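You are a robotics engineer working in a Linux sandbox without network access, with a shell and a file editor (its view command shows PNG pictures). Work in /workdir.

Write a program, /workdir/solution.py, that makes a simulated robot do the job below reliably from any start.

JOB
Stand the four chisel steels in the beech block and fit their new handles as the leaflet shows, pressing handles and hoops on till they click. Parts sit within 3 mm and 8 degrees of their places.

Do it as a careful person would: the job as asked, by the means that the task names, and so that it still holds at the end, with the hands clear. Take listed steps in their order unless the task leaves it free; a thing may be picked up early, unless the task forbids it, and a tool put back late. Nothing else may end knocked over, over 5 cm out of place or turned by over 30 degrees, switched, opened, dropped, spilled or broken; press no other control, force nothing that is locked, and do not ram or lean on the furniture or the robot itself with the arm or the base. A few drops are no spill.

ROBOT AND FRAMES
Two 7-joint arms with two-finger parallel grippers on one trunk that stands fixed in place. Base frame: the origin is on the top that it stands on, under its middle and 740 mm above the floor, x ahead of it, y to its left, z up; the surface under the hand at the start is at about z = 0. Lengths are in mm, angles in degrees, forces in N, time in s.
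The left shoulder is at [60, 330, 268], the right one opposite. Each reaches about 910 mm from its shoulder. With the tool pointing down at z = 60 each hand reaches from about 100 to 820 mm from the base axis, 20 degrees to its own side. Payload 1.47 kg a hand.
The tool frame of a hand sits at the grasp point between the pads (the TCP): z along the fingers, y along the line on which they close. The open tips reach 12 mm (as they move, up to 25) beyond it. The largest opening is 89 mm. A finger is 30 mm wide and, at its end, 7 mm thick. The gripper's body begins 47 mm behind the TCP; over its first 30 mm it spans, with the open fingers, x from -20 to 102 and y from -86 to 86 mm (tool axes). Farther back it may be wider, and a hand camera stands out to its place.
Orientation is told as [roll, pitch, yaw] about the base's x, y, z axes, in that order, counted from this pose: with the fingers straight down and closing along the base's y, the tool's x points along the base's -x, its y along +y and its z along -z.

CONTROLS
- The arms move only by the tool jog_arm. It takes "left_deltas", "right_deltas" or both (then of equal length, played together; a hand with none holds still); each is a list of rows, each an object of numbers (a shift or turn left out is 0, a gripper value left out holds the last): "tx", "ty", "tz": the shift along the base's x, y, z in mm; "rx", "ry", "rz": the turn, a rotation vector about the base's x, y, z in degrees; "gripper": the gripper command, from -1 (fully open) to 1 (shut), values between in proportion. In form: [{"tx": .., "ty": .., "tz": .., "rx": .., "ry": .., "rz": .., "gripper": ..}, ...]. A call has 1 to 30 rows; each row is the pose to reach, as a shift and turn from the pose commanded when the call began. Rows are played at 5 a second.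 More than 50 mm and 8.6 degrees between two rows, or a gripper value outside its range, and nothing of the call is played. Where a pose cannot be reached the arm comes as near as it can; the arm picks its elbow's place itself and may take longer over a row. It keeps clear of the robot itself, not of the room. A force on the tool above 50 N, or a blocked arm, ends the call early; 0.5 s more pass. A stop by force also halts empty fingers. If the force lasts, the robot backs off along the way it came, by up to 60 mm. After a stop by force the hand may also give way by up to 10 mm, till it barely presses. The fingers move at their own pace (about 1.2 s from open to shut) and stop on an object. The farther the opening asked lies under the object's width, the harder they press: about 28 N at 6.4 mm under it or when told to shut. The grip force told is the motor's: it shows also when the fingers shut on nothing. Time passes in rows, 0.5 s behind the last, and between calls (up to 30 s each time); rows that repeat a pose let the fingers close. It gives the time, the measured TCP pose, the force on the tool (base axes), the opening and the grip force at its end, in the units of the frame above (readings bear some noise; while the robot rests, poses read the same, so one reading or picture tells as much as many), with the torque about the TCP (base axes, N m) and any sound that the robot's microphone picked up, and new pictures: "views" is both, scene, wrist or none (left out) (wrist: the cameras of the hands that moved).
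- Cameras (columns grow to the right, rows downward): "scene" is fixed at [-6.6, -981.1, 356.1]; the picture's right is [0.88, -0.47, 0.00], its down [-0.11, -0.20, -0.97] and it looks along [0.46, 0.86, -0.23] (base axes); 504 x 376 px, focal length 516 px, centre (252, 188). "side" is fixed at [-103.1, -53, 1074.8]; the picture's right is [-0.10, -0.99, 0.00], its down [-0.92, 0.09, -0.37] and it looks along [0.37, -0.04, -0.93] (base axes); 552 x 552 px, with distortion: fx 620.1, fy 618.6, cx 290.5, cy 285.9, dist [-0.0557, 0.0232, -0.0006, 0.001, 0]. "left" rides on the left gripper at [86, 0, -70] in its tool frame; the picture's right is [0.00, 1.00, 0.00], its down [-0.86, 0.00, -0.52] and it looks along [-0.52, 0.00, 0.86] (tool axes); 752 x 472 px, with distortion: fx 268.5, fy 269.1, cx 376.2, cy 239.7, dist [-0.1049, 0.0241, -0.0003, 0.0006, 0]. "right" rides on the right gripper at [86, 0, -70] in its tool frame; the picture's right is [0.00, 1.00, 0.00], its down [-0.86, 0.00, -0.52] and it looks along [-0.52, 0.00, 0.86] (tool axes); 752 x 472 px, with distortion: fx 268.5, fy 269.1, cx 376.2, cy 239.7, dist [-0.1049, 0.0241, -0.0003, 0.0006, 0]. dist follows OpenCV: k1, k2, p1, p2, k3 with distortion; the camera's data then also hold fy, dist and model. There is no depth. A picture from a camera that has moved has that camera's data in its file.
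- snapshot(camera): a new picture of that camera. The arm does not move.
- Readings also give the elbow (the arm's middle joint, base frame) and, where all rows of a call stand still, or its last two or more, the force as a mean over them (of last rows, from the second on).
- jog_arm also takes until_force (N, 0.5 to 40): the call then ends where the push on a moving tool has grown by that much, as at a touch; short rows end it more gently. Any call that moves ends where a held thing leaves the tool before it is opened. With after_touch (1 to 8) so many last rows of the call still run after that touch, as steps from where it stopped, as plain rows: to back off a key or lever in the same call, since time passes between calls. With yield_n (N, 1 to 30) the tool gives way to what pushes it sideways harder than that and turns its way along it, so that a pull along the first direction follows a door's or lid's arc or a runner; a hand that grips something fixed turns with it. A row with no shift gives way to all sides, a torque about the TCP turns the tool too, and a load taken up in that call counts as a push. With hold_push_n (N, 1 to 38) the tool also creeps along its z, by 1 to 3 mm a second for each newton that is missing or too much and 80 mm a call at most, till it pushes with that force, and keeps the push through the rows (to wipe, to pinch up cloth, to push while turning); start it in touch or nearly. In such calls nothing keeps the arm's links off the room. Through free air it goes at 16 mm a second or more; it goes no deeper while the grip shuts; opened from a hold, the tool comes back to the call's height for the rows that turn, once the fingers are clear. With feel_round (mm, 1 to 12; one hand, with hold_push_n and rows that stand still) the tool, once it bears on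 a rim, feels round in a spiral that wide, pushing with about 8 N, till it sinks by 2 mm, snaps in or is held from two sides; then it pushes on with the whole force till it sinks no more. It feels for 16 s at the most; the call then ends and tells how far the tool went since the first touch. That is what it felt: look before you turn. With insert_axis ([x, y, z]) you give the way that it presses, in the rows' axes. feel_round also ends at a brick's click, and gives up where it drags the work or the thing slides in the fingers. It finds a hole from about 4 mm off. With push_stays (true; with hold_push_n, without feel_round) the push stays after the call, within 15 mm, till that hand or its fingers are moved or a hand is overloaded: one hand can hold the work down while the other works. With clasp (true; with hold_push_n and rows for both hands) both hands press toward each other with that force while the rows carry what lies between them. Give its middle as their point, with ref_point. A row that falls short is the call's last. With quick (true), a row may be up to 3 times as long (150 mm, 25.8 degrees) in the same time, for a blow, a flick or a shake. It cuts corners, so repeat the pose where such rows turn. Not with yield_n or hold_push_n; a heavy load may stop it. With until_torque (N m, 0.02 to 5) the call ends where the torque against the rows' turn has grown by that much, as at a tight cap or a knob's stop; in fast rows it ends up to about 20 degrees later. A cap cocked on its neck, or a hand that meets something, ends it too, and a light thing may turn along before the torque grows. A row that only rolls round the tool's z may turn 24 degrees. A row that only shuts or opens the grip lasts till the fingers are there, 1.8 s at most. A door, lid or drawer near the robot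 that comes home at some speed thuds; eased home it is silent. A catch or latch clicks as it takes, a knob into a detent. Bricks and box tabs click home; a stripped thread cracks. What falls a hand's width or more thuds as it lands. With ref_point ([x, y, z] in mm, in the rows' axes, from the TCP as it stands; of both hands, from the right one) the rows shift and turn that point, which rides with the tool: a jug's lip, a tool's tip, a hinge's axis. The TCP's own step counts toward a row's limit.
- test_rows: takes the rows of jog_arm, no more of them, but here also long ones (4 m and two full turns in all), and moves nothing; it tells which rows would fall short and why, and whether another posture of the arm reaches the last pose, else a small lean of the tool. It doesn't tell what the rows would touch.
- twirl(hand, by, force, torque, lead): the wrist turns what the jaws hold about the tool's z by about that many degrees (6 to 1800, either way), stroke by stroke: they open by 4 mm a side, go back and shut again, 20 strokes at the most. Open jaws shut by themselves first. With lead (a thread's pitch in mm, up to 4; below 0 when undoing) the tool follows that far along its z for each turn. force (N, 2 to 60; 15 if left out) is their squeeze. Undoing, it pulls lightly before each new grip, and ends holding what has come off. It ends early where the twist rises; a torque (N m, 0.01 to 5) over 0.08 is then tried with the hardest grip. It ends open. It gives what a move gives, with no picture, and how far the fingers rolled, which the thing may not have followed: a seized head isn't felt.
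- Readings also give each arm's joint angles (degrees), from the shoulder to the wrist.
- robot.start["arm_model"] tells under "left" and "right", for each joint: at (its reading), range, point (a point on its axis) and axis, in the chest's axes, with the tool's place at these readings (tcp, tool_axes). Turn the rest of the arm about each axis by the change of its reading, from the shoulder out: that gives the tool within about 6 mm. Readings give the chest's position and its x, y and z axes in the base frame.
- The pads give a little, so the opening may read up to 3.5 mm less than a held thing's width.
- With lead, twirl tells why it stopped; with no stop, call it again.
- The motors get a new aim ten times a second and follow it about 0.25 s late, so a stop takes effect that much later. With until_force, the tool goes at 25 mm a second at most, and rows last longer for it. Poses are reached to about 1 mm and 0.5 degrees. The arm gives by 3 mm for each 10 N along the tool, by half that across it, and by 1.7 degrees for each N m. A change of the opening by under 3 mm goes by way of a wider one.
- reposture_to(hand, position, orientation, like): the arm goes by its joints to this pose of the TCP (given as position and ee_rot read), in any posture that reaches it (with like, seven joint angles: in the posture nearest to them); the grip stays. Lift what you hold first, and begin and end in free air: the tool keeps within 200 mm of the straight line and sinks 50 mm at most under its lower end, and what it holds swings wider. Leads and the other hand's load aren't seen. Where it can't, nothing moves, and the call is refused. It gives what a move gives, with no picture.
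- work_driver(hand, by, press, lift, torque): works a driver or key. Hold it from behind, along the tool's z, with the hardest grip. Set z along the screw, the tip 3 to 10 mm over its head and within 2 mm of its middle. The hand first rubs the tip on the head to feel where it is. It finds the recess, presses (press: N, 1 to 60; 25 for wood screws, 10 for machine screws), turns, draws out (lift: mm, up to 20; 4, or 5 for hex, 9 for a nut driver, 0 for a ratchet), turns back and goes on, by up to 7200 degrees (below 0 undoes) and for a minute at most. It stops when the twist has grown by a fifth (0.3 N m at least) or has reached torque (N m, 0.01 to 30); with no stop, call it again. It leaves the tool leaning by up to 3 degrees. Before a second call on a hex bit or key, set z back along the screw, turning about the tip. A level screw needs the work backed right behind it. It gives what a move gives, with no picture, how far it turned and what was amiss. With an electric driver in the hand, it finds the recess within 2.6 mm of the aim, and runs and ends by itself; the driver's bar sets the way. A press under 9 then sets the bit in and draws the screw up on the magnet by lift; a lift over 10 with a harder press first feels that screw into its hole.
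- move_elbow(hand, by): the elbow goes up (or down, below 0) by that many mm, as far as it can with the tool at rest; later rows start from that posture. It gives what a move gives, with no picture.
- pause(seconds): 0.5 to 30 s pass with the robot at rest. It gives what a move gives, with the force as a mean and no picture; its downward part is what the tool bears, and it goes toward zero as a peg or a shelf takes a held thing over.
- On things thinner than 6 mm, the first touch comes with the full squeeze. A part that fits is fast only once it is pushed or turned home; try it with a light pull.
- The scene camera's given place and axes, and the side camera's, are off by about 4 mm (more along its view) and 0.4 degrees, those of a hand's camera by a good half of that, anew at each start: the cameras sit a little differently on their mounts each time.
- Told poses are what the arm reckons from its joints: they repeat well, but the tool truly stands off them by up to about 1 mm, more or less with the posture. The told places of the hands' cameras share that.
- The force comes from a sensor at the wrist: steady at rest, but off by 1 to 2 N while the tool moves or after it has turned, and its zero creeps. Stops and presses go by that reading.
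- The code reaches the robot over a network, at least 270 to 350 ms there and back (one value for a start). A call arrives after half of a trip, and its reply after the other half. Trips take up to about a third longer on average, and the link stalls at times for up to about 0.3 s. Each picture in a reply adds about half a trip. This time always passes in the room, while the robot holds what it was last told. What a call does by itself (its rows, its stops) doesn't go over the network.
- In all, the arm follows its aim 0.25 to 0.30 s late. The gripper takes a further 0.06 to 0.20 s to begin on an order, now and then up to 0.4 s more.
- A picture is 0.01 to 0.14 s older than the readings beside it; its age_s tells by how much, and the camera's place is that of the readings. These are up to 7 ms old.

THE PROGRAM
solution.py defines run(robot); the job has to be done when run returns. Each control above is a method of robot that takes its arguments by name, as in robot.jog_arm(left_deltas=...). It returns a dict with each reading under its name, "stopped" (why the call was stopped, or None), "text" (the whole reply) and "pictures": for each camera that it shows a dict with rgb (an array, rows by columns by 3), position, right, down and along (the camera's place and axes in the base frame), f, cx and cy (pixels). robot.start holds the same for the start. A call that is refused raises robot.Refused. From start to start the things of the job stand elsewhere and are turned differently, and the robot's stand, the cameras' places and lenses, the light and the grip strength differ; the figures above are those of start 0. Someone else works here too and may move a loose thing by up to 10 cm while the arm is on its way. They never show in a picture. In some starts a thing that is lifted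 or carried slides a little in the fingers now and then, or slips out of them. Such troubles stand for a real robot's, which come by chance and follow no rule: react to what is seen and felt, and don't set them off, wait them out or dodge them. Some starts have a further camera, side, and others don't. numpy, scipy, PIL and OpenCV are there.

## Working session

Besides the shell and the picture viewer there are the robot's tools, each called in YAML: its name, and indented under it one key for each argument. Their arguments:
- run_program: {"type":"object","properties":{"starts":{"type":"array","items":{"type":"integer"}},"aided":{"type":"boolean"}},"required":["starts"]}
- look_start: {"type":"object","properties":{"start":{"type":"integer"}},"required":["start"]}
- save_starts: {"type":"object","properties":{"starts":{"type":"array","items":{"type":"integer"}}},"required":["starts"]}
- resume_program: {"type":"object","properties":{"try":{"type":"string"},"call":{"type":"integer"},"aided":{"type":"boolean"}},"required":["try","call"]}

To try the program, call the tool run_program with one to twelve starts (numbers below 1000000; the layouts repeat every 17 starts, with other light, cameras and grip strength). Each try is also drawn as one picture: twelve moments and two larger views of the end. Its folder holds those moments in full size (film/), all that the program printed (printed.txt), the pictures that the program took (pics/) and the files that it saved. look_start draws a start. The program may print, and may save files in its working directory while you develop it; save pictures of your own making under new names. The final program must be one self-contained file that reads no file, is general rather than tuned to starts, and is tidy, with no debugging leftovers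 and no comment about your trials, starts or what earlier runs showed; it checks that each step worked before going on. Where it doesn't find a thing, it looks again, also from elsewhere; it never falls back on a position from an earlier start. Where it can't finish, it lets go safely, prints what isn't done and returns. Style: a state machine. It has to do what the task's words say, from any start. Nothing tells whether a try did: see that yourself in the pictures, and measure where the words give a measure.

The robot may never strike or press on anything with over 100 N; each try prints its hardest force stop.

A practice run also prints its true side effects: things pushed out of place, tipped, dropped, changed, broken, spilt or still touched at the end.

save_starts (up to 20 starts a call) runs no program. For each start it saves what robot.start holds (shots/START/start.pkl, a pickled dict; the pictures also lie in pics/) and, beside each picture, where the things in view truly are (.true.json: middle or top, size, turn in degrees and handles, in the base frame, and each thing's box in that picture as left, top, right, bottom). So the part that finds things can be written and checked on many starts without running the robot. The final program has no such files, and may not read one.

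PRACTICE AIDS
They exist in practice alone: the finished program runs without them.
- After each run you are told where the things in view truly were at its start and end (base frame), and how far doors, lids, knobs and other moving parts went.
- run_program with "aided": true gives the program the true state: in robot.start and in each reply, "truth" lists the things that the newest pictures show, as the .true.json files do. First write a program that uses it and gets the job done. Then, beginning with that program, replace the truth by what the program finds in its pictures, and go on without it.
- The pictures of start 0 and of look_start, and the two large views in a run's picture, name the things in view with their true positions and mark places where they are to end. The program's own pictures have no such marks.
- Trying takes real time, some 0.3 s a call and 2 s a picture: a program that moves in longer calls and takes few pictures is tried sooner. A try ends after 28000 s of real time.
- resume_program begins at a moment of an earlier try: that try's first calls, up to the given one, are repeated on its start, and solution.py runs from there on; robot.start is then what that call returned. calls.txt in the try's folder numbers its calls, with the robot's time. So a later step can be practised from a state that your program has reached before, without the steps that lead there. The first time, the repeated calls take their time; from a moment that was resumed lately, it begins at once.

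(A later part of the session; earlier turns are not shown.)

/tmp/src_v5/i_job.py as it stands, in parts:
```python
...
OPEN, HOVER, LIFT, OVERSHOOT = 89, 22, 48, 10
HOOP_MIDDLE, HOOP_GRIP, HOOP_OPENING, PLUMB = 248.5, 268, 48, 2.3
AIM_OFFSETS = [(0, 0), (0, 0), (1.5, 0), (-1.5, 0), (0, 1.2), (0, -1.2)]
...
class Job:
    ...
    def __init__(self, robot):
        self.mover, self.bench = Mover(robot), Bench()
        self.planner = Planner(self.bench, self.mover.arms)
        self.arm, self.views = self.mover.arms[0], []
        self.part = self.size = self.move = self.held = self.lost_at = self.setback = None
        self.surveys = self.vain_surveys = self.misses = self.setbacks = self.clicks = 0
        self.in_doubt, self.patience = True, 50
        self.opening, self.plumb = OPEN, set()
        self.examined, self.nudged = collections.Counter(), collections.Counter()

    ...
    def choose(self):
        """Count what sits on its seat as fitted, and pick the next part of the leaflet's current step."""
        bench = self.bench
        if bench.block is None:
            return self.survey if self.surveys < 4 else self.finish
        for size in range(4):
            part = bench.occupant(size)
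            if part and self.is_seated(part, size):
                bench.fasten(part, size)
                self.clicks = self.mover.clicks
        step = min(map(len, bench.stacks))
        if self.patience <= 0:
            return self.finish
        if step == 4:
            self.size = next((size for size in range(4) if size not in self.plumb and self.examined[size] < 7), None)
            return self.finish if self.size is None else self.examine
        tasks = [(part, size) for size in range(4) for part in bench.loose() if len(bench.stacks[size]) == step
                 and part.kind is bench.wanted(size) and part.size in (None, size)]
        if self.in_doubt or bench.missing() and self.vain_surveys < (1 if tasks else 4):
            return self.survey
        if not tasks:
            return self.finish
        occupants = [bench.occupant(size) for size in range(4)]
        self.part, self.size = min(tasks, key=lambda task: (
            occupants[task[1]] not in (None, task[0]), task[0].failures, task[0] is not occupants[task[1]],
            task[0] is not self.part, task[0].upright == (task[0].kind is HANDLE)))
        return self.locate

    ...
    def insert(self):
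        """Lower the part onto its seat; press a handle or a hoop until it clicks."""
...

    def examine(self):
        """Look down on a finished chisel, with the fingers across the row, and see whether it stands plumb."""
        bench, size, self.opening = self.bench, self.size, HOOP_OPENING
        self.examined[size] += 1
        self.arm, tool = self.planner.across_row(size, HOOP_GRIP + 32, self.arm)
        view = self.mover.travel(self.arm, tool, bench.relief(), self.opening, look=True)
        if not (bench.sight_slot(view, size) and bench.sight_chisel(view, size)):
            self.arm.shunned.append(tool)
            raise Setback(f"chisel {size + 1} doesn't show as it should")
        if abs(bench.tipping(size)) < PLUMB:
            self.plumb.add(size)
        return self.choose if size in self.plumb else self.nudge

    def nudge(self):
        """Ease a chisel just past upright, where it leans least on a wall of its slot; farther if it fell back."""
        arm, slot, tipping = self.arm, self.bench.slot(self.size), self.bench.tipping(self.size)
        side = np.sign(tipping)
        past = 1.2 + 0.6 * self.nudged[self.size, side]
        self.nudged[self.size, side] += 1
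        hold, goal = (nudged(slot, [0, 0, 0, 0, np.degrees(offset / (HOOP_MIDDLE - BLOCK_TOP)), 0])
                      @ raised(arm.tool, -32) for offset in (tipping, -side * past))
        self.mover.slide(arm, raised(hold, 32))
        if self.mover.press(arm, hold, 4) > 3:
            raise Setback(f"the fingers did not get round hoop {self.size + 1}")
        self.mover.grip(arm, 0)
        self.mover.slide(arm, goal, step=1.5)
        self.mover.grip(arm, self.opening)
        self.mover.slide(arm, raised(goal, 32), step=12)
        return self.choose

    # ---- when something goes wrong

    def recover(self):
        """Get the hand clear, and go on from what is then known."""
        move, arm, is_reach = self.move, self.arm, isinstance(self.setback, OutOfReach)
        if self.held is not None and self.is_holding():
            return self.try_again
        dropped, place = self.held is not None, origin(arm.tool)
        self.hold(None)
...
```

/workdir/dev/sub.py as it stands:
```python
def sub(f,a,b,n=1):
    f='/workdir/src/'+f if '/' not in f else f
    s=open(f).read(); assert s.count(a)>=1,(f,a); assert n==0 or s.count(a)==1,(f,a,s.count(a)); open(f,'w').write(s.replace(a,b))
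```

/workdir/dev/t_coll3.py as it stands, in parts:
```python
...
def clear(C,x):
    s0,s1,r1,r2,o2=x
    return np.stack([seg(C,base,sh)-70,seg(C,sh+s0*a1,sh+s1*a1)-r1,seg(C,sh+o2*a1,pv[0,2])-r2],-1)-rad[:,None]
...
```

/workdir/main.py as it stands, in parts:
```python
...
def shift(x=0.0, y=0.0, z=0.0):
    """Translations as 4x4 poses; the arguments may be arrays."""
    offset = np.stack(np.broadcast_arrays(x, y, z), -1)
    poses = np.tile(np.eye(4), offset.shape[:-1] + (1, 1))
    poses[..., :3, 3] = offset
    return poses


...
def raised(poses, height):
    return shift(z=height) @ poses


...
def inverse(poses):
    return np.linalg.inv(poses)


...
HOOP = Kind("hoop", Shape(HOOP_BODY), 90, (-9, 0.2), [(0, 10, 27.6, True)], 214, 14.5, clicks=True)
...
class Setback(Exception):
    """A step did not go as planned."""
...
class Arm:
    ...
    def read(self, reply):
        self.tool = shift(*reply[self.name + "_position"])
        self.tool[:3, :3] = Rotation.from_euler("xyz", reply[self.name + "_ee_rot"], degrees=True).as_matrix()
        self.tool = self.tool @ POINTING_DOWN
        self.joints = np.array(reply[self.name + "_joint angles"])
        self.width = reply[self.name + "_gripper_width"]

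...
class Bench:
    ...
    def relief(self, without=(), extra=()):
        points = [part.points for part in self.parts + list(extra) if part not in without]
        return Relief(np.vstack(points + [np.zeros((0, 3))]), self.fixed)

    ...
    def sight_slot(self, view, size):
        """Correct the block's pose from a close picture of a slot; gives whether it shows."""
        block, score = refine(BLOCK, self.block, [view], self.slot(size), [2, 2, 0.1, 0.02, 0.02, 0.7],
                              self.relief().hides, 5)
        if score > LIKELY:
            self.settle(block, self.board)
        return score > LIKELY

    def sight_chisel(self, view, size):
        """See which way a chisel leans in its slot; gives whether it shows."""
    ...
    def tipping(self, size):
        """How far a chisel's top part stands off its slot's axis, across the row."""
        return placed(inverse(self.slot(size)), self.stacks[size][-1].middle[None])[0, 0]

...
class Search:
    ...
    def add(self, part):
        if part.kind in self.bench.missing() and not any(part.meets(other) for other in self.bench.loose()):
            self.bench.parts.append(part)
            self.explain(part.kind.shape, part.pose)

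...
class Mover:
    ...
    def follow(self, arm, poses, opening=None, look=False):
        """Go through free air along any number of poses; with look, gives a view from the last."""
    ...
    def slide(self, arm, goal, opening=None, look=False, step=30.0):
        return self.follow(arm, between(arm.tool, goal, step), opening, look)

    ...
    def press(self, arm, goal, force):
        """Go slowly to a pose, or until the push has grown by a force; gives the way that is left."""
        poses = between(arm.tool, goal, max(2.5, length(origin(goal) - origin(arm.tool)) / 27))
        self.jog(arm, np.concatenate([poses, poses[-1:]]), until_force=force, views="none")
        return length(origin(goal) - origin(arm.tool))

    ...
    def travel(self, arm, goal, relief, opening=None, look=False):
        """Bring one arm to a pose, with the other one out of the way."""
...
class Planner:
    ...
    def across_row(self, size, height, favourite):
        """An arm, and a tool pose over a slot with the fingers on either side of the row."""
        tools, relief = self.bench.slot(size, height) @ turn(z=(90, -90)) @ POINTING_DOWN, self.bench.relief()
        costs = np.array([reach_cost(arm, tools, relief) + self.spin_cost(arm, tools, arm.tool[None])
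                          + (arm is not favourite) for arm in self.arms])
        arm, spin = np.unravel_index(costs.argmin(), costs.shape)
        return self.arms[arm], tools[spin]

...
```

```bash
cd /workdir/runs; for s in 68 73 74; do echo == $s; awk '/locate hoop/{n=NR} {l[NR]=$0} END{for(i=n+8;i<=NR;i++)print l[i]}' 023_start$s/log.txt | grep -v "jog_arm 4 " | cut -c1-150 | head -70; done
```

```text
== 68
    sight_chisel 0.58 [  3.   -0.1 129.2] axis [1.7 0. ] [ 339.7 -217.7  198.9] TRUE[0.3 1.7 0.1] t2
   #441 jog_arm 3 STOP row 11:  heard: snap [ 341.8 -217.7  270.1] F [-0.6  0.1  0.3] w 27.2
    sight_slot 0.75 [-1.4 -0.2 -0. ] [-0.   0.  -0.1]
    sight_chisel 0.55 [  3.8   0.2 178.3] axis [1.1 0.1] [338.6  16.4 247.9] TRUE[-0.6  1.6  1.1] t1
#445 t960 nudge
    sight_slot 0.70 [ 0.4 -0.1 -0. ] [-0.  0. -0.]
    sight_chisel 0.56 [ -0.1  -0.1 178.3] axis [0. 0.] [335.1  16.1 247.9] TRUE[-0.1  0.9  1.1] t0
    sight_slot 0.76 [-0.6  0.  -0. ] [-0.  -0.   0.1]
    sight_chisel 0.54 [  5.3  -0.6 178.3] axis [1.6 0.1] [339.8 -62.4 248. ] TRUE[0.2 1.4 1. ] t1
#455 t977 nudge
    sight_slot 0.78 [ 0.4  0.1 -0. ] [-0. -0.  0.]
    sight_chisel 0.57 [ -1.6  -0.4 178.3] axis [-0.5 -0.1] [333.4 -62.1 247.9] TRUE[-0.4  1.1  1.1] t1
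    sight_slot 0.66 [-0.2 -0.3 -0. ] [-0.  0. -0.]
    sight_chisel 0.54 [  4.2  -0.  178.3] axis [ 1.3 -0. ] [ 339.1 -140.   248. ] TRUE[-0.1  1.   1. ] t1
#465 t995 nudge
    sight_slot 0.65 [ 0.   0.3 -0. ] [-0.  0.  0.]
    sight_chisel 0.54 [ -2.   -0.5 178.4] axis [-0.7  0. ] [ 332.9 -140.2  248. ] TRUE[0.1 1.2 1. ] t1
    sight_slot 0.80 [-0.   0.1 -0. ] [-0.  0. -0.]
    sight_chisel 0.54 [  6.6  -0.2 178.2] axis [ 2. -0.] [ 341.5 -217.8  247.9] TRUE[-0.5  0.8  1.1] t2
#475 t1012 nudge
    sight_slot 0.80 [-0.3  0.4  0. ] [-0.  0.  0.]
    sight_chisel 0.54 [  4.1  -0.5 178.3] axis [ 1.1 -0. ] [ 338.7 -217.7  248.1] TRUE[0.3 0.7 0.9] t1
#483 t1028 nudge
    sight_slot 0.75 [ 0.4 -0.   0. ] [-0.  0. -0.]
    sight_chisel 0.53 [ -1.7  -0.4 178.3] axis [-0.5  0. ] [ 333.3 -217.5  248.1] TRUE[-0.3  0.5  0.9] t1
#491 t1043 finish
!! All four chisels are fitted.
== 73
    sight_chisel 0.64 [  3.2   0.1 129.2] axis [1.7 0.1] [ 339.2 -217.6  199.3] TRUE[-0.2  0.6  0.7] t1
   #482 jog_arm 3 STOP row 11:  heard: snap [ 340.6 -216.   270.1] F [-0.2  0.  -1.5] w 27.2
    sight_slot 0.73 [-1.   0.6 -0. ] [-0.  -0.   0.1]
    sight_chisel 0.60 [ -5.2  -0.6 178.3] axis [-1.5 -0. ] [330.3  16.3 248.5] TRUE[-1.3  0.7  0.5] t2
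#486 t1094 nudge
    sight_slot 0.75 [-0.1 -0.4 -0. ] [-0.  0. -0.]
    sight_chisel 0.59 [  6.7  -0.2 178.2] axis [ 2. -0.] [342.   16.2 248.4] TRUE[-1.   0.8  0.6] t2
#494 t1110 nudge
    sight_slot 0.78 [ 0.   0.4 -0. ] [-0.  0. -0.]
    sight_chisel 0.59 [  5.6  -0.5 178.3] axis [ 1.6 -0. ] [341.   16.4 248.5] TRUE[-1.   0.6  0.5] t1
#502 t1126 nudge
    sight_slot 0.75 [-0.   0.4  0. ] [-0.  -0.   0.1]
    sight_chisel 0.59 [ -4.1  -0.9 178.3] axis [-1.3 -0. ] [331.3  16.4 248.6] TRUE[-1.3  0.6  0.4] t1
#510 t1141 nudge
    sight_slot 0.75 [-0.3 -0.2  0. ] [-0.   0.  -0.1]
    sight_chisel 0.59 [  6.5  -0.6 178.2] axis [ 2. -0.] [341.5  16.3 248.5] TRUE[-0.5  0.7  0.5] t2
#518 t1157 nudge
    sight_slot 0.74 [ 0.5  0.  -0. ] [-0.  -0.   0.1]
    sight_chisel 0.60 [ -3.7   0.2 178.2] axis [-1.1  0.1] [331.8  17.2 248.5] TRUE[-0.8  0.8  0.5] t1
#526 t1173 nudge
    sight_slot 0.77 [-0.1 -0.5 -0. ] [-0.   0.  -0.1]
    sight_chisel 0.57 [  6.1   0.3 178.2] axis [1.8 0.2] [341.5  16.8 248.5] TRUE[-1.5  0.2  0.5] t2
#534 t1189 nudge
    sight_slot 0.71 [-0.1  0.1  0. ] [-0.   0.   0.1]
    sight_chisel 0.59 [ -4.3  -0.4 178.3] axis [-1.3  0. ] [330.8 -61.8 248.5] TRUE[-0.8  0.8  0.5] t2
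#542 t1205 nudge
    sight_slot 0.72 [-0.1  0.3 -0. ] [0. 0. 0.]
    sight_chisel 0.55 [  1.5  -0.4 178.3] axis [ 0.4 -0. ] [336.5 -61.5 248.5] TRUE[-0.5  0.5  0.5] t0
    sight_slot 0.69 [-0.1 -0.  -0. ] [-0.   0.  -0.2]
    sight_chisel 0.59 [  3.9   0.2 178.3] axis [1.1 0.1] [ 339.  -138.9  248.5] TRUE[-1.  -0.1  0.5] t1
#552 t1223 nudge
    sight_slot 0.68 [ 0.1  0.  -0. ] [-0.  0.  0.]
    sight_chisel 0.60 [  0.7   0.3 178.3] axis [0.3 0.1] [ 335.8 -138.8  248.5] TRUE[-0.8 -0.2  0.5] t0
    sight_slot 0.82 [-0.1  0.3  0. ] [-0.  0. -0.]
    sight_chisel 0.60 [  7.1  -1.  178.3] axis [ 2.  -0.1] [ 342.  -217.8  248.4] TRUE[-1.   0.8  0.6] t2
#562 t1240 nudge
    sight_slot 0.83 [0.1 0.4 0. ] [-0.  0. -0.]
    sight_chisel 0.59 [  5.3  -1.1 178.3] axis [ 1.5 -0.2] [ 340.3 -217.5  248.4] TRUE[-0.3  0.5  0.6] t1
#570 t1256 nudge
    sight_slot 0.80 [-0.1  0.  -0. ] [-0.  0.  0.]
    sight_chisel 0.60 [ -1.2  -1.1 178.4] axis [-0.4 -0.2] [ 333.6 -217.4  248.4] TRUE[-0.6  0.4  0.6] t1
#578 t1272 finish
!! Not done: chisel 1 was not seen to stand plumb
== 74
    sight_chisel 0.54 [  4.   -0.2 129.2] axis [ 1.4 -0. ] [ 338.1 -115.8  198.9] TRUE[-0.1 -0.2  1.1] t1
    held 0.67 [-0.1  0.7 -0.9] [-0.   0.8  0. ] TRUE[-0.3 -1.3  0.7] t1
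    sight_chisel 0.56 [  3.6  -0.  129.2] axis [1.4 0.1] [ 337.8 -115.7  198.9] TRUE[ 0.2 -0.3  1.1] t1
   #587 jog_arm 3 STOP row 12:  heard: snap [ 340.  -116.4  270.6] F [ 0.2  0.3 -1.8] w 27.2
    sight_slot 0.76 [-0.2 -0.6 -0. ] [-0. -0.  0.]
    sight_chisel 0.66 [  6.1   0.3 178.2] axis [ 1.7 -0. ] [340.1 118.1 247.7] TRUE[ 0.9 -1.1  1.3] t2
#591 t1337 nudge
    sight_slot 0.74 [ 0.2 -0.2 -0. ] [-0.  -0.   0.1]
    sight_chisel 0.65 [ -2.2   0.  178.3] axis [-0.6 -0.1] [332.  117.7 247.8] TRUE[ 1.  -0.7  1.2] t1
    sight_slot 0.74 [ 0.4  0.9 -0. ] [-0.  -0.  -0.1]
    sight_chisel 0.65 [  6.   -0.3 178.2] axis [ 1.7 -0.1] [340.6  40.2 247.7] TRUE[ 0.4 -1.2  1.3] t2
#601 t1355 nudge
    sight_slot 0.63 [-0.3  0.  -0. ] [-0. -0.  0.]
    sight_chisel 0.65 [ -1.9  -0.7 178.3] axis [-0.5 -0.2] [332.4  39.8 247.8] TRUE[ 0.6 -0.8  1.2] t0
    sight_slot 0.79 [ 0.1 -0.3  0. ] [ 0. -0.  0.]
    sight_chisel 0.64 [ -5.8   0.  178.3] axis [-1.7 -0.1] [328.6 -37.7 247.9] TRUE[ 0.4 -1.3  1.1] t2
#611 t1372 nudge
    sight_slot 0.79 [-0.1 -0.2 -0. ] [-0. -0. -0.]
    sight_chisel 0.66 [ -0.1   0.1 178.3] axis [ 0.1 -0.1] [334.2 -37.9 247.9] TRUE[ 0.8 -1.1  1.1] t0
    sight_slot 0.78 [ 0.2 -0.4 -0. ] [ 0.  -0.  -0.1]
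    sight_chisel 0.67 [  4.8   0.6 178.3] axis [ 1.4 -0. ] [ 339.2 -115.8  248. ] TRUE[ 0.8 -1.2  1. ] t1
#621 t1390 nudge
    sight_slot 0.78 [ 0.1  0.1 -0. ] [ 0. -0.  0.]
    sight_chisel 0.65 [ -2.6   0.5 178.4] axis [-0.7 -0. ] [ 332.  -115.8  248. ] TRUE[ 0.  -1.2  1. ] t1
#629 t1405 nudge
    sight_slot 0.77 [-0.1 -0.1 -0. ] [ 0. -0. -0.]
    sight_chisel 0.62 [ -4.6   0.5 178.3] axis [-1.4 -0. ] [ 329.9 -115.9  248. ] TRUE[ 0.1 -1.1  1. ] t1
#637 t1420 nudge
    sight_slot 0.74 [-0.   0.1 -0. ] [ 0. -0. -0.]
    sight_chisel 0.67 [  3.    0.7 178.4] axis [0.8 0. ] [ 337.5 -115.7  248. ] TRUE[ 0.5 -0.3  1. ] t1
#645 t1434 nudge
    sight_slot 0.77 [ 0.1  0.2 -0. ] [-0. -0.  0.]
    sight_chisel 0.61 [ -2.8   0.7 178.3] axis [-1.   0.1] [ 331.7 -115.5  248. ] TRUE[ 0.3 -0.5  1. ] t1
#653 t1449 nudge
    sight_slot 0.75 [-0.1  0.3  0. ] [ 0. -0. -0.]
    sight_chisel 0.67 [  5.6   0.6 178.3] axis [ 1.6 -0.1] [ 340.1 -115.2  247.9] TRUE[-0.1 -0.8  1.1] t2
#661 t1464 nudge
    sight_slot 0.78 [ 0.3 -0.7 -0. ] [ 0. -0.  0.]
    sight_chisel 0.62 [ -4.5   0.9 178.3] axis [-1.3  0.1] [ 330.2 -115.6  248. ] TRUE[-0.2 -1.4  1. ] t1
#669 t1479 nudge
#675 t1492 finish
!! Not done: chisel 4 was not seen to stand plumb
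```

```bash
cd /workdir; cat dev/resume_sol.py dev/resume.txt; ls runs/023_start73/dbg/*.pkl | tail -12; sed -n 478,488p runs/023_start73/calls.txt | cut -c1-150; ls runs/023_start74/dbg/*.pkl | tail -14 | tr '\n' ' '
```

```text
import sys,pickle,glob; sys.path.insert(0,'/workdir'); sys.path.insert(0,'/workdir/dev')
import main, hooks
RUN,STATE=open('/workdir/dev/resume.txt').read().split()
def run(robot):
    S,log,done=hooks.install(main)
    class R:
        start=pickle.load(open('/workdir/shots/%s/start.pkl'%RUN.split('start')[1],'rb'))
        def __getattr__(s,k): return getattr(robot,k)
    J=main.Job(R()); st=pickle.load(open('/workdir/runs/%s/dbg/state%03d.pkl'%(RUN,int(STATE)),'rb')); B=J.bench
    K={k.name:k for k in main.STEELS+[main.FERRULE,main.HANDLE,main.HOOP]}
    B.settle(st['block'],st['board'])
    for a,m in zip(J.mover.arms,st['mounts']): a.read(robot.start); a.mount=m
    for nm,p,sc,size,fit,col in sorted(st['parts'],key=lambda r:K[r[0]].seat):
        q=main.Part(K[nm],p,sc); q.size,q.fitted,q.colour=size,fit,col; B.parts.append(q)
        if fit: B.stacks[size].append(q)
    J.in_doubt=False; J.surveys=1; J.clicks=-1
    try: J.run()
    except S['Abort']: print('ABORTED')
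    finally: done()
020_start65 416
runs/023_start73/dbg/state508.pkl
runs/023_start73/dbg/state516.pkl
runs/023_start73/dbg/state524.pkl
runs/023_start73/dbg/state532.pkl
runs/023_start73/dbg/state540.pkl
runs/023_start73/dbg/state548.pkl
runs/023_start73/dbg/state550.pkl
runs/023_start73/dbg/state558.pkl
runs/023_start73/dbg/state560.pkl
runs/023_start73/dbg/state568.pkl
runs/023_start73/dbg/state576.pkl
runs/023_start73/dbg/state578.pkl
478 1078.5 s test_rows
479 1082.0 s jog_arm
480 1082.5 s test_rows
481 1084.4 s jog_arm
482 1087.5 s jog_arm
483 1089.4 s jog_arm
484 1090.8 s jog_arm
485 1091.2 s test_rows
486 1093.7 s jog_arm
487 1095.5 s jog_arm
488 1099.2 s jog_arm
runs/023_start74/dbg/state589.pkl runs/023_start74/dbg/state597.pkl runs/023_start74/dbg/state599.pkl runs/023_start74/dbg/state607.pkl runs/023_start74/dbg/state609.pkl runs/023_start74/dbg/state617.pkl runs/023_start74/dbg/state619.pkl runs/023_start74/dbg/state627.pkl runs/023_start74/dbg/state635.pkl runs/023_start74/dbg/state643.pkl runs/023_start74/dbg/state651.pkl runs/023_start74/dbg/state659.pkl runs/023_start74/dbg/state667.pkl runs/023_start74/dbg/state675.pkl 
```

save_starts:
  starts: [70,73,74,75]

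```text
shots/70: start.pkl, pics/000_scene.true.json, pics/000_right.true.json, pics/000_left.true.json, pics/000_side.true.json
shots/73: start.pkl, pics/000_scene.true.json, pics/000_right.true.json, pics/000_left.true.json, pics/000_side.true.json
shots/74: start.pkl, pics/000_scene.true.json, pics/000_right.true.json, pics/000_left.true.json, pics/000_side.true.json
shots/75: start.pkl, pics/000_scene.true.json, pics/000_right.true.json, pics/000_left.true.json, pics/000_side.true.json
```

```bash
cd /workdir; python - <<'E'
import sys; sys.path.insert(0,'dev')
from sub import sub
s=open('src/i_job.py').read()
a=s.index('    def examine(self):'); b=s.index('    # ---- when something goes wrong')
s=s[:a]+'''    def examine(self):
        """Look down on a finished chisel, with the fingers across the row, and see whether it stands plumb."""
        bench, size, self.opening = self.bench, self.size, HOOP_OPENING
        self.examined[size] += 1
        self.arm, tool = self.planner.across_row(size, BESIDE_HOOP + 32, self.arm)
        view = self.mover.travel(self.arm, tool, bench.relief(), self.opening, look=True)
        if not (bench.sight_slot(view, size) and bench.sight_chisel(view, size)):
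            self.arm.shunned.append(tool)
            raise Setback(f"chisel {size + 1} doesn't show as it should")
        if abs(bench.tipping(size)) < PLUMB:
            self.plumb.add(size)
        return self.choose if size in self.plumb or self.examined[size] >= EXAMINATIONS else self.nudge

    def nudge(self):
        """Ease a chisel just past upright with one finger; farther if it has fallen back before.

        Its foot then lies at the wall of the slot that it leans on, which is where it leans least.
        """
        arm, slot, side = self.arm, self.bench.slot(self.size), np.sign(self.bench.tipping(self.size))
        over, beside = arm.tool, raised(arm.tool, -32)
        self.past[self.size, side] += 0.7
        self.past[self.size, -side] = -self.past[self.size, side] * (self.past[self.size, -side] > 0)
        self.plumb.clear()
        if self.mover.press(arm, beside, 4) > 3:
            raise Setback(f"the fingers did not get round hoop {self.size + 1}")
        way = arm.width / 2 - HOOP.radius + side * (inverse(slot) @ beside)[0, 3] + 0.7 + self.past[self.size, side]
        self.mover.slide(arm, shift(*-side * way * slot[:3, 0]) @ beside, step=0.6)
        self.mover.follow(arm, np.array([beside, raised(beside, 16), over]))
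        return self.examine

'''+s[b:]
s=s.replace('''        self.past[self.size, -side] = -self.past[self.size, side] * (self.past[self.size, -side] > 0)
''','')
open('src/i_job.py','w').write(s)
sub('i_job.py','HOOP_MIDDLE, HOOP_GRIP, HOOP_OPENING, PLUMB = 248.5, 268, 48, 2.3','BESIDE_HOOP, HOOP_OPENING, PLUMB, EXAMINATIONS = 268, 52, 2.5, 10')
sub('i_job.py','self.examined, self.nudged = collections.Counter(), collections.Counter()','self.examined, self.past = collections.Counter(), collections.Counter()')
sub('i_job.py','''            self.size = next((size for size in range(4) if size not in self.plumb and self.examined[size] < 7), None)
''','''            self.size = min((size for size in range(4) if size not in self.plumb and self.examined[size] < EXAMINATIONS),
                            key=self.examined.__getitem__, default=None)
''')
E
bash dev/build.sh; cp dev/resume_sol.py solution.py; echo "023_start73 484" > dev/resume.txt; ls runs/023_start73/dbg/state484.pkl
```

```text
runs/023_start73/dbg/state484.pkl
```

resume_program:
  try: "023_start73"
  call: 484
  aided: true

```text
start 73: the program ran to its end; ended at 1309 s after 89 calls; force stops 0; side effects: none; picture: runs/025_start73/film.png
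truly, at the start (base frame, mm): narrow chisel steel middle [469.0, 135.0, 88.0], turned -90.0 degrees; brass ferrule middle [393.0, 281.0, 20.0], turned 178.0 degrees; medium chisel steel middle [389.0, 215.0, 88.0], turned -90.0 degrees; brass ferrule middle [271.0, 305.0, 12.0], turned -1.0 degrees; wide chisel steel middle [469.0, 215.0, 88.0], turned -90.0 degrees; brass ferrule middle [288.0, 92.0, 20.0], turned 154.0 degrees; broadest chisel steel middle [234.0, -37.0, 16.0], turned -51.0 degrees; brass ferrule middle [171.0, 44.0, 8.0], turned 8.0 degrees; ash handle middle [157.0, -128.0, 15.0], turned 79.0 degrees; steel hoop middle [249.0, -366.0, 18.0], turned 14.0 degrees; boxwood handle middle [424.0, -391.0, 69.0], turned -143.0 degrees; steel hoop middle [152.0, -225.0, 6.0], turned 19.0 degrees; stained handle middle [430.0, -182.0, 69.0], turned 146.0 degrees; steel hoop middle [470.0, -485.0, 18.0], turned -37.0 degrees; walnut handle middle [225.0, -481.0, 69.0], turned -178.0 degrees; steel hoop middle [181.0, -311.0, 6.0], turned 58.0 degrees
truly, at the end (base frame, mm): narrow chisel steel middle [334.0, 17.0, 100.0], turned -90.0 degrees; brass ferrule middle [334.0, -139.0, 148.0], turned 132.0 degrees; medium chisel steel middle [334.0, -61.0, 100.0], turned -90.0 degrees; brass ferrule middle [335.0, -217.0, 148.0], turned 170.0 degrees; wide chisel steel middle [335.0, -139.0, 100.0], turned -89.0 degrees; brass ferrule middle [333.0, 17.0, 148.0], turned 154.0 degrees; broadest chisel steel middle [335.0, -217.0, 100.0], turned -90.0 degrees; brass ferrule middle [334.0, -61.0, 148.0], turned 14.0 degrees; ash handle middle [333.0, 17.0, 200.0], turned 45.0 degrees; steel hoop middle [332.0, -61.0, 249.0], turned 74.0 degrees; boxwood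 handle middle [333.0, -61.0, 200.0], turned -83.0 degrees; steel hoop middle [334.0, -139.0, 249.0], turned 4.0 degrees; stained handle middle [334.0, -139.0, 200.0], turned 161.0 degrees; steel hoop middle [334.0, -217.0, 249.0], turned 7.0 degrees; walnut handle middle [334.0, -217.0, 200.0], turned -149.0 degrees; steel hoop middle [332.0, 17.0, 249.0], turned 101.0 degrees
#89 All four chisels are fitted.
0 troubles calls 89 t 1308 cpu 6 MB 123
```

```bash
cd /workdir; grep -v "jog_arm 4 \|sight_slot" runs/025_start73/log.txt | cut -c1-150
```

```text
    sight_chisel 0.67 [ -6.1   0.6 178.2] axis [-1.9  0.1] [329.6  16.1 248.5] TRUE[-0.6  0.9  0.5] t2
#4 t1103 nudge
    sight_chisel 0.66 [  1.6   0.3 178.3] axis [ 0.3 -0. ] [337.2  16.1 248.6] TRUE[-0.2  0.9  0.4] t0
    sight_chisel 0.68 [ -5.    0.7 178.3] axis [-1.4  0.1] [330.6 -61.9 248.5] TRUE[-0.6  0.9  0.5] t1
#11 t1118 nudge
    sight_chisel 0.66 [  1.7  -0.8 178.3] axis [ 0.3 -0.2] [337.3 -62.  248.5] TRUE[-0.3  1.   0.5] t0
    sight_chisel 0.59 [  2.6   1.1 178.3] axis [0.8 0.2] [ 338.1 -139.3  248.4] TRUE[-0.1  0.3  0.6] t1
#18 t1134 nudge
    sight_chisel 0.56 [ -1.5   1.8 178.3] axis [-0.3  0.4] [ 334.2 -139.2  248.5] TRUE[-0.2  0.2  0.5] t0
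    sight_chisel 0.60 [ -0.3  -1.  178.4] axis [ 0.  -0.1] [ 334.7 -217.2  248.4] TRUE[-0.7  0.2  0.6] t0
    sight_chisel 0.61 [  3.1  -0.8 178.3] axis [ 0.8 -0.1] [337.4  16.6 248.6] TRUE[-0.4  0.4  0.4] t0
#31 t1167 nudge
    sight_chisel 0.61 [ -2.9  -0.5 178.3] axis [-0.9 -0.1] [332.4  16.3 248.6] TRUE[-1.4  0.7  0.4] t1
#36 t1181 nudge
    sight_chisel 0.64 [  3.   -0.4 178.3] axis [0.9 0. ] [338.2  16.3 248.6] TRUE[-1.2  0.7  0.4] t1
#41 t1195 nudge
    sight_chisel 0.59 [ -2.5  -0.6 178.3] axis [-0.8 -0. ] [332.8  16.  248.6] TRUE[-0.8  1.   0.4] t1
    sight_chisel 0.60 [ -0.1  -1.2 178.4] axis [ 0.1 -0.2] [ 334.8 -217.4  248.4] TRUE[-0.8  0.4  0.6] t0
    sight_chisel 0.58 [  3.   -0.6 178.3] axis [ 0.9 -0.1] [337.8 -61.6 248.5] TRUE[-0.8  0.6  0.5] t0
#50 t1215 nudge
    sight_chisel 0.59 [ -2.7  -0.6 178.3] axis [-0.8 -0.1] [332.3 -61.7 248.5] TRUE[-0.3  0.7  0.5] t1
#55 t1229 nudge
    sight_chisel 0.59 [  3.3  -0.6 178.3] axis [ 1.  -0.1] [338.2 -61.5 248.5] TRUE[-1.2  0.5  0.5] t1
#60 t1243 nudge
    sight_chisel 0.59 [ -2.2  -0.6 178.3] axis [-0.7 -0.1] [333.  -61.4 248.5] TRUE[-1.   0.4  0.5] t1
    sight_chisel 0.61 [ -0.5  -0.2 178.4] axis [-0.1  0. ] [ 334.5 -139.   248.5] TRUE[-0.5 -0.   0.5] t0
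    sight_chisel 0.60 [ -0.2  -1.1 178.4] axis [ 0.  -0.2] [ 334.9 -217.5  248.4] TRUE[-0.9  0.5  0.6] t0
    sight_chisel 0.58 [ -2.6  -0.5 178.3] axis [-0.8  0. ] [332.7  16.3 248.6] TRUE[-0.7  0.7  0.4] t1
#71 t1265 nudge
    sight_chisel 0.61 [  3.7  -0.4 178.3] axis [1.1 0.1] [338.8  16.1 248.6] TRUE[-0.8  0.9  0.4] t1
#76 t1279 nudge
    sight_chisel 0.59 [ -2.1  -0.5 178.3] axis [-0.6 -0. ] [333.1  16.1 248.6] TRUE[-1.1  0.9  0.4] t1
    sight_chisel 0.60 [ -0.6   0.2 178.3] axis [-0.2  0. ] [ 334.3 -138.6  248.4] TRUE[-0.3 -0.4  0.6] t0
    sight_chisel 0.60 [ -0.2  -1.3 178.4] axis [ 0.  -0.2] [ 334.8 -217.5  248.5] TRUE[-0.8  0.5  0.5] t0
    sight_chisel 0.60 [ -2.3  -0.5 178.3] axis [-0.8 -0.1] [332.8 -61.5 248.5] TRUE[-0.8  0.5  0.5] t1
#87 t1302 finish
!! All four chisels are fitted.
```

```bash
cd /workdir; python - <<'E'
import sys; sys.path.insert(0,'dev')
from sub import sub
s=open('src/i_job.py').read()
a=s.index('    def nudge(self):'); b=s.index('    # ---- when something goes wrong')
s=s[:a]+'''    def nudge(self):
        """Lean a chisel over with one finger, and ease it back just past upright with the other.

        Its foot then lies at the wall of the slot that it leans on, which is where it leans least.
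        It is eased farther if it has fallen back before, and less far if it went too far.
        """
        arm, size, slot = self.arm, self.size, self.bench.slot(self.size)
        side, over, beside = np.sign(self.bench.tipping(size)), arm.tool, raised(arm.tool, -32)
        self.past[size] += 0.6 * side * self.last_side[size]
        self.last_side[size] = side
        self.plumb.clear()
        if self.mover.press(arm, beside, 4) > 3:
            raise Setback(f"the fingers did not get round hoop {size + 1}")
        gap, off_centre = arm.width / 2 - HOOP.radius, (inverse(slot) @ beside)[0, 3]
        for way in (side * (gap + LEANING), -side * (gap + self.past[size])):
            self.mover.slide(arm, shift(*(way - off_centre) * slot[:3, 0]) @ beside, step=0.9)
        self.mover.follow(arm, np.array([beside, raised(beside, 16), over]))
        return self.examine

'''+s[b:]
open('src/i_job.py','w').write(s)
sub('i_job.py','BESIDE_HOOP, HOOP_OPENING, PLUMB, EXAMINATIONS = 268, 52, 2.5, 10','BESIDE_HOOP, HOOP_OPENING, LEANING, PLUMB, EXAMINATIONS = 268, 52, 4.5, 2.3, 10')
sub('i_job.py','self.examined, self.past = collections.Counter(), collections.Counter()','self.examined, self.last_side, self.past = [0] * 4, [0] * 4, [0.9] * 4')
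E
bash dev/build.sh
```

```text
(no output)
```

resume_program:
  try: "023_start73"
  call: 484
  aided: true

```text
start 73: the program ran to its end; ended at 1200 s after 41 calls; force stops 0; side effects: none; picture: runs/026_start73/film.png
truly, at the start (base frame, mm): narrow chisel steel middle [469.0, 135.0, 88.0], turned -90.0 degrees; brass ferrule middle [393.0, 281.0, 20.0], turned 178.0 degrees; medium chisel steel middle [389.0, 215.0, 88.0], turned -90.0 degrees; brass ferrule middle [271.0, 305.0, 12.0], turned -1.0 degrees; wide chisel steel middle [469.0, 215.0, 88.0], turned -90.0 degrees; brass ferrule middle [288.0, 92.0, 20.0], turned 154.0 degrees; broadest chisel steel middle [234.0, -37.0, 16.0], turned -51.0 degrees; brass ferrule middle [171.0, 44.0, 8.0], turned 8.0 degrees; ash handle middle [157.0, -128.0, 15.0], turned 79.0 degrees; steel hoop middle [249.0, -366.0, 18.0], turned 14.0 degrees; boxwood handle middle [424.0, -391.0, 69.0], turned -143.0 degrees; steel hoop middle [152.0, -225.0, 6.0], turned 19.0 degrees; stained handle middle [430.0, -182.0, 69.0], turned 146.0 degrees; steel hoop middle [470.0, -485.0, 18.0], turned -37.0 degrees; walnut handle middle [225.0, -481.0, 69.0], turned -178.0 degrees; steel hoop middle [181.0, -311.0, 6.0], turned 58.0 degrees
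truly, at the end (base frame, mm): narrow chisel steel middle [336.0, 17.0, 100.0], turned -90.0 degrees; brass ferrule middle [334.0, -139.0, 148.0], turned 131.0 degrees; medium chisel steel middle [336.0, -61.0, 100.0], turned -90.0 degrees; brass ferrule middle [335.0, -217.0, 148.0], turned 170.0 degrees; wide chisel steel middle [335.0, -139.0, 100.0], turned -90.0 degrees; brass ferrule middle [336.0, 17.0, 148.0], turned 154.0 degrees; broadest chisel steel middle [335.0, -217.0, 100.0], turned -90.0 degrees; brass ferrule middle [336.0, -61.0, 148.0], turned 14.0 degrees; ash handle middle [336.0, 17.0, 200.0], turned 45.0 degrees; steel hoop middle [336.0, -61.0, 249.0], turned 74.0 degrees; boxwood handle middle [336.0, -61.0, 200.0], turned -83.0 degrees; steel hoop middle [335.0, -139.0, 249.0], turned 4.0 degrees; stained handle middle [335.0, -139.0, 200.0], turned 160.0 degrees; steel hoop middle [334.0, -217.0, 249.0], turned 7.0 degrees; walnut handle middle [334.0, -217.0, 200.0], turned -149.0 degrees; steel hoop middle [336.0, 17.0, 249.0], turned 101.0 degrees
#41 All four chisels are fitted.
0 troubles calls 41 t 1200 cpu 2 MB 123
```

```bash
cd /workdir; grep -v "jog_arm 4 \|sight_slot" $(ls -d runs/*_start73 | tail -1)/log.txt | cut -c1-150;  echo; grep -n "#3[3-7][0-9]" -A3 runs/023_start70/log.txt | cut -c1-230 | tail -42
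```

```text
    sight_chisel 0.67 [ -6.1   0.5 178.2] axis [-1.8  0. ] [329.6  16.1 248.5] TRUE[-0.6  0.9  0.5] t2
#4 t1103 nudge
    sight_chisel 0.68 [  0.8   0.4 178.3] axis [0.2 0. ] [336.4  16.1 248.6] TRUE[-0.4  0.9  0.4] t0
    sight_chisel 0.68 [ -4.9   0.1 178.3] axis [-1.5 -0. ] [330.6 -61.9 248.5] TRUE[-0.6  0.9  0.5] t1
#13 t1127 nudge
    sight_chisel 0.65 [  0.7  -0.  178.3] axis [ 0.1 -0.1] [336.4 -62.  248.5] TRUE[-0.4  1.   0.5] t0
    sight_chisel 0.60 [  2.5   1.  178.3] axis [0.7 0.2] [ 338.3 -139.4  248.5] TRUE[-0.3  0.4  0.5] t1
#23 t1152 nudge
    sight_chisel 0.60 [ -0.6   1.9 178.3] axis [-0.1  0.4] [ 335.1 -139.4  248.5] TRUE[-0.1  0.4  0.5] t0
    sight_chisel 0.62 [ -0.2  -1.1 178.4] axis [ 0.1 -0.1] [ 334.8 -217.1  248.4] TRUE[-0.8  0.1  0.6] t0
    sight_chisel 0.59 [  1.8  -0.5 178.3] axis [0.6 0.1] [337.3  16.6 248.6] TRUE[-1.3  0.4  0.4] t0
    sight_chisel 0.58 [  1.9  -0.6 178.4] axis [ 0.5 -0. ] [337.  -61.8 248.5] TRUE[-1.   0.8  0.5] t0
#39 t1193 finish
!! All four chisels are fitted.

155:   #332 jog_arm 4  [ 466.9 -136.3   39.5] F [ 0.1 -0.3 -0.1] w 44.1
156-    held 0.62 [0.3 0.8 0.1] [ 0.3  0.7 -0. ] TRUE[ 0.4 -1.  -0. ] t1
157-    sight_chisel 0.61 [  1.    0.1 129.3] axis [0.2 0. ] [335.8 -38.5 198.5] TRUE[ 0.2 -0.5  1.5] t0
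158:   #339 jog_arm 3 STOP row 11:  heard: snap [342.9 -37.2 269.9] F [-0.3  0.1 -0.3] w 27.3
159:#341 t735 locate hoop [ 207.5 -341.    13.6] -> slot 3
160-    fit hoop 1 0.69 [ 207.6 -340.7   12.4] d [ 0.1  0.2 -1.2] lean 41 TRUE[0.4 0.7 1.6] t42
161-    fit hoop 2 0.70 [ 207.8 -341.3   12. ] d [ 0.2 -0.5 -0.4] lean 42 TRUE[0.2 1.3 2. ] t42
162-    orient hoop lean 42  conv 0.00 -> 0.13 TRUE[0.2 1.3 2. ] t42
--
166:#351 t759 recover
167:#352 t760 locate hoop [ 207.8 -341.3   12. ] -> slot 3
168-    fit hoop 1 0.67 [ 207.  -341.4   11.5] d [-0.8 -0.1 -0.5] lean 41 TRUE[1.  1.4 2.5] t42
169-    fit hoop 2 0.67 [ 207.9 -341.1   12.6] d [0.9 0.3 1.1] lean 43 TRUE[0.1 1.1 1.4] t42
170-    orient hoop lean 43  conv 0.13 -> 0.19 TRUE[0.1 1.1 1.4] t42
--
174:#360 t777 recover
175:#361 t779 locate hoop [ 207.9 -341.1   12.6] -> slot 3
176-    fit hoop 1 0.66 [ 207.1 -341.2   11.9] d [-0.8 -0.  -0.7] lean 40 TRUE[0.9 1.2 2.1] t42
177-    fit hoop 2 0.70 [ 207.8 -341.2   12.6] d [ 0.7 -0.1  0.7] lean 42 TRUE[0.2 1.2 1.4] t42
178-    orient hoop lean 42  conv 0.19 -> 0.23 TRUE[0.2 1.2 1.4] t42
--
182:#369 t795 recover
183:#370 t797 locate hoop [ 207.8 -341.2   12.6] -> slot 3
184-    fit hoop 1 0.72 [ 207.2 -341.1   11.9] d [-0.6  0.1 -0.7] lean 41 TRUE[0.8 1.1 2.1] t42
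185-    fit hoop 2 0.71 [ 207.9 -341.3   12.3] d [ 0.7 -0.2  0.3] lean 42 TRUE[0.1 1.3 1.7] t42
186-    orient hoop lean 42  conv 0.23 -> 0.26 TRUE[0.1 1.3 1.7] t42
--
190:#378 t814 recover
191:#379 t816 locate hoop [ 207.9 -341.3   12.3] -> slot 3
192-    fit hoop 1 0.71 [ 207.4 -341.1   11.6] d [-0.4  0.2 -0.7] lean 42 TRUE[0.6 1.1 2.4] t42
193-    fit hoop 2 0.71 [ 207.8 -341.3   11.8] d [ 0.4 -0.2  0.2] lean 43 TRUE[0.2 1.3 2.2] t42
194-    orient hoop lean 43  conv 0.26 -> 0.27 TRUE[0.2 1.3 2.2] t42
```

```bash
cd /workdir; grep -h "REHEARSAL\|plan hoop" runs/023_start70/log.txt | tail -16 | cut -c1-260; echo; grep -h -B1 "REHEARSAL" runs/023_start7[13-6]/log.txt | cut -c1-260
```

```text
    plan hoop right 30.0 PARK [459.2 -49.6  11.4] +21 +59 w 27.6 43.6
    REHEARSAL failed right [ 202.  -344.9   71.5] (row 7: the arm would meet the robot's body; short by 6.0 mm and 5.0 degrees; no clear posture reaches the last pose fro [  -2.   -19.5  -31.9  167.7    2.4   51.2 -152.1]
    plan hoop right 43.3 PARK [459.2 -49.6  11.4] +28 +59 w 27.6 43.6
    REHEARSAL failed right [ 201.1 -348.7   76.1] (row 6: the arm would meet the robot's body; short by 8.0 mm and 6.0 degrees; no clear posture reaches the last pose fro [  -0.2  -20.5  -34.1  168.1    0.6   50.8 -150.9]
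    plan hoop right 38.9 PARK [ 459.2 -139.6   11.4] +21 +59 w 27.6 43.6
    REHEARSAL failed right [ 204.3 -337.4   72.1] (row 30: the arm would meet the robot's body; short by 18.0 mm and 0.0 degrees; no clear posture reaches the last pose f [   0.1  -20.2  -34.1  167.8    0.7   51.  -150.9]
    plan hoop right 53.8 PARK [459.2 -99.6  11.4] +21 +59 w 27.6 43.6
    REHEARSAL failed right [ 204.5 -337.2   71.7] (row 30: the arm would meet the robot's body; short by 26.0 mm and 0.0 degrees; no clear posture reaches the last pose f [  -2.6  -19.8  -31.3  167.9    2.3   51.1 -152.2]
    plan hoop right 61.1 PARK [459.2 -49.6  11.4] +28 +59 w 27.6 36.6
    REHEARSAL failed right [ 201.1 -348.9   74.8] (row 6: the arm would meet the robot's body; short by 7.0 mm and 5.0 degrees; no clear posture reaches the last pose fro [  -1.8  -19.5  -32.2  167.8    2.3   51.  -152.4]
    plan hoop right 69.2 PARK [459.2 -99.6  11.4] +21 +59 w 27.6 43.6
    REHEARSAL failed right [ 204.6 -337.1   71.8] (row 30: the arm would meet the robot's body; short by 24.0 mm and 0.0 degrees; no clear posture reaches the last pose f [   1.1  -20.   -35.5  167.7    0.7   51.  -151. ]
    plan hoop right 75.0 PARK [459.2 -49.6  11.4] +28 +59 w 27.6 43.6
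    REHEARSAL failed right [ 201.2 -348.8   76.1] (row 6: the arm would meet the robot's body; short by 6.0 mm and 5.0 degrees; no clear posture reaches the last pose fro [   1.3  -20.4  -36.2  167.8    0.2   51.  -150.7]
    plan hoop right 84.8 PARK [459.2 -99.6  11.4] +21 +59 w 27.6 43.6
    REHEARSAL failed right [ 204.6 -337.1   71.8] (row 30: the arm would meet the robot's body; short by 24.0 mm and 0.0 degrees; no clear posture reaches the last pose f [  -2.9  -19.3  -31.   167.7    3.    51.1 -153.1]

#135 t329 try_again
    REHEARSAL failed left [168.8 -91.6  89.7] (row 20: the arm would meet the other arm; short by 8.0 mm and 3.0 degrees; another posture of the arm reaches the last  [ -8.1   5.3  38.7 130.3  30.   36.8 -82.7]
--
#137 t333 try_again
    REHEARSAL failed left [168.8 -91.6  89.7] (row 18: the arm would meet the other arm; short by 8.0 mm and 3.0 degrees; another posture of the arm reaches the last  [ -8.6   0.3  38.  127.4  30.5  44.1 -81.2]
--
#139 t336 try_again
    REHEARSAL failed left [168.8 -91.6  89.7] (row 18: the arm would meet the other arm; short by 9.0 mm and 4.0 degrees; another posture of the arm reaches the last  [ -9.   -3.7  36.9 123.9  30.6  51.2 -79.6]
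--
#141 t340 try_again
    REHEARSAL failed left [168.8 -91.6  89.7] (row 18: the arm would meet the other arm; short by 8.0 mm and 3.0 degrees; another posture of the arm reaches the last  [ -9.1  -6.3  35.7 119.2  30.   58.1 -77.5]
--
    plan 30 mm steel right 18.8 PARK [459.   38.7  13.3] -11 -19 w 30 46
    REHEARSAL failed right [173.5 211.9  59. ] (row 26: the arm would meet the other arm; short by 12.0 mm and 1.0 degrees; another posture of the arm reaches the last [-52.3   6.3 -10.6  81.2   1.2  92.3 -70.7]
--
    plan ferrule right 1.8 fit +0 -1 w 23 39
    REHEARSAL failed right [243.9 194.7  65.9] (row 25: the arm would meet the other arm; short by 11.0 mm and 1.0 degrees; another posture of the arm reaches the last [-58.2   6.8  -4.2  80.4   0.5  93.  -70.4]
--
    plan hoop left 2.5 fit +0 -1 w 27.6 43.6
    REHEARSAL failed left [ 254.6 -181.    62.2] (row 25: the arm would meet the other arm; short by 5.0 mm and 0.0 degrees; another posture of the arm reaches the last  [-56.6   6.4  -5.9  80.9   0.7  92.6 -70.3]
--
#107 t258 try_again
    REHEARSAL failed left [ 325.1 -213.6  245.8] (row 4: the arm is stretched; short by 4.0 mm and 6.0 degrees; another posture of the arm reaches the last pose) [ 121.3   45.6  -76.7   82.  -152.7  -43.9   24.2]
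--
#109 t262 try_again
    REHEARSAL failed left [ 343.7 -221.4  245.8] (row 13: joint 6 at its end (1 is at the shoulder); short by 4.0 mm and 9.0 degrees; another posture of the arm reaches  [ 119.    44.7  -78.1   75.  -152.9  -50.2   23.6]
--
#122 t315 survey
    REHEARSAL failed left [367.1 160.7 230. ] (row 6: the arm is stretched; short by 18.0 mm and 0.0 degrees; another posture of the arm reaches the last pose) [ 125.8   60.4  -89.7   93.8 -122.5  -42.9    3.9]
    REHEARSAL failed left [207.1 270.7 230. ] (row 6: the arm is stretched; short by 18.0 mm and 0.0 degrees; another posture of the arm reaches the last pose) [ 125.8   60.4  -89.7   93.8 -122.5  -42.9    3.9]
    REHEARSAL failed left [327.1 510.7 230. ] (row 6: the arm is stretched; short by 18.0 mm and 0.0 degrees; another posture of the arm reaches the last pose) [ 125.8   60.4  -89.7   93.8 -122.5  -42.9    3.9]
    REHEARSAL failed left [167.1 510.7 230. ] (row 6: the arm is stretched; short by 18.0 mm and 0.0 degrees; another posture of the arm reaches the last pose) [ 125.8   60.4  -89.7   93.8 -122.5  -42.9    3.9]
    REHEARSAL failed left [207.1 190.7 230. ] (row 6: the arm is stretched; short by 18.0 mm and 0.0 degrees; another posture of the arm reaches the last pose) [ 125.8   60.4  -89.7   93.8 -122.5  -42.9    3.9]
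    REHEARSAL failed left [447.1 150.7 230. ] (row 5: the arm is stretched; short by 18.0 mm and 0.0 degrees; another posture of the arm reaches the last pose) [ 125.8   60.4  -89.7   93.8 -122.5  -42.9    3.9]
    REHEARSAL failed left [447.1 350.7 230. ] (row 5: the arm is stretched; short by 18.0 mm and 0.0 degrees; another posture of the arm reaches the last pose) [ 125.8   60.4  -89.7   93.8 -122.5  -42.9    3.9]
--
#0 t0 survey
    REHEARSAL failed left [400. 130. 230.] (row 30: the arm would meet the robot's body; short by 3.0 mm and 207.0 degrees; another posture of the arm reaches the  [-58.  -35.4  46.9 130.5  25.8  76.8 157. ]
--
    plan hoop left 6.4 fit -30 -29 w 27.6 43.6
    REHEARSAL failed left [  85.3 -208.3   54.8] (row 25: the arm would meet the other arm; short by 23.0 mm and 2.0 degrees; another posture of the arm reaches the last [-60.3   6.5  -2.   80.8   0.4  92.7 -70.1]
```

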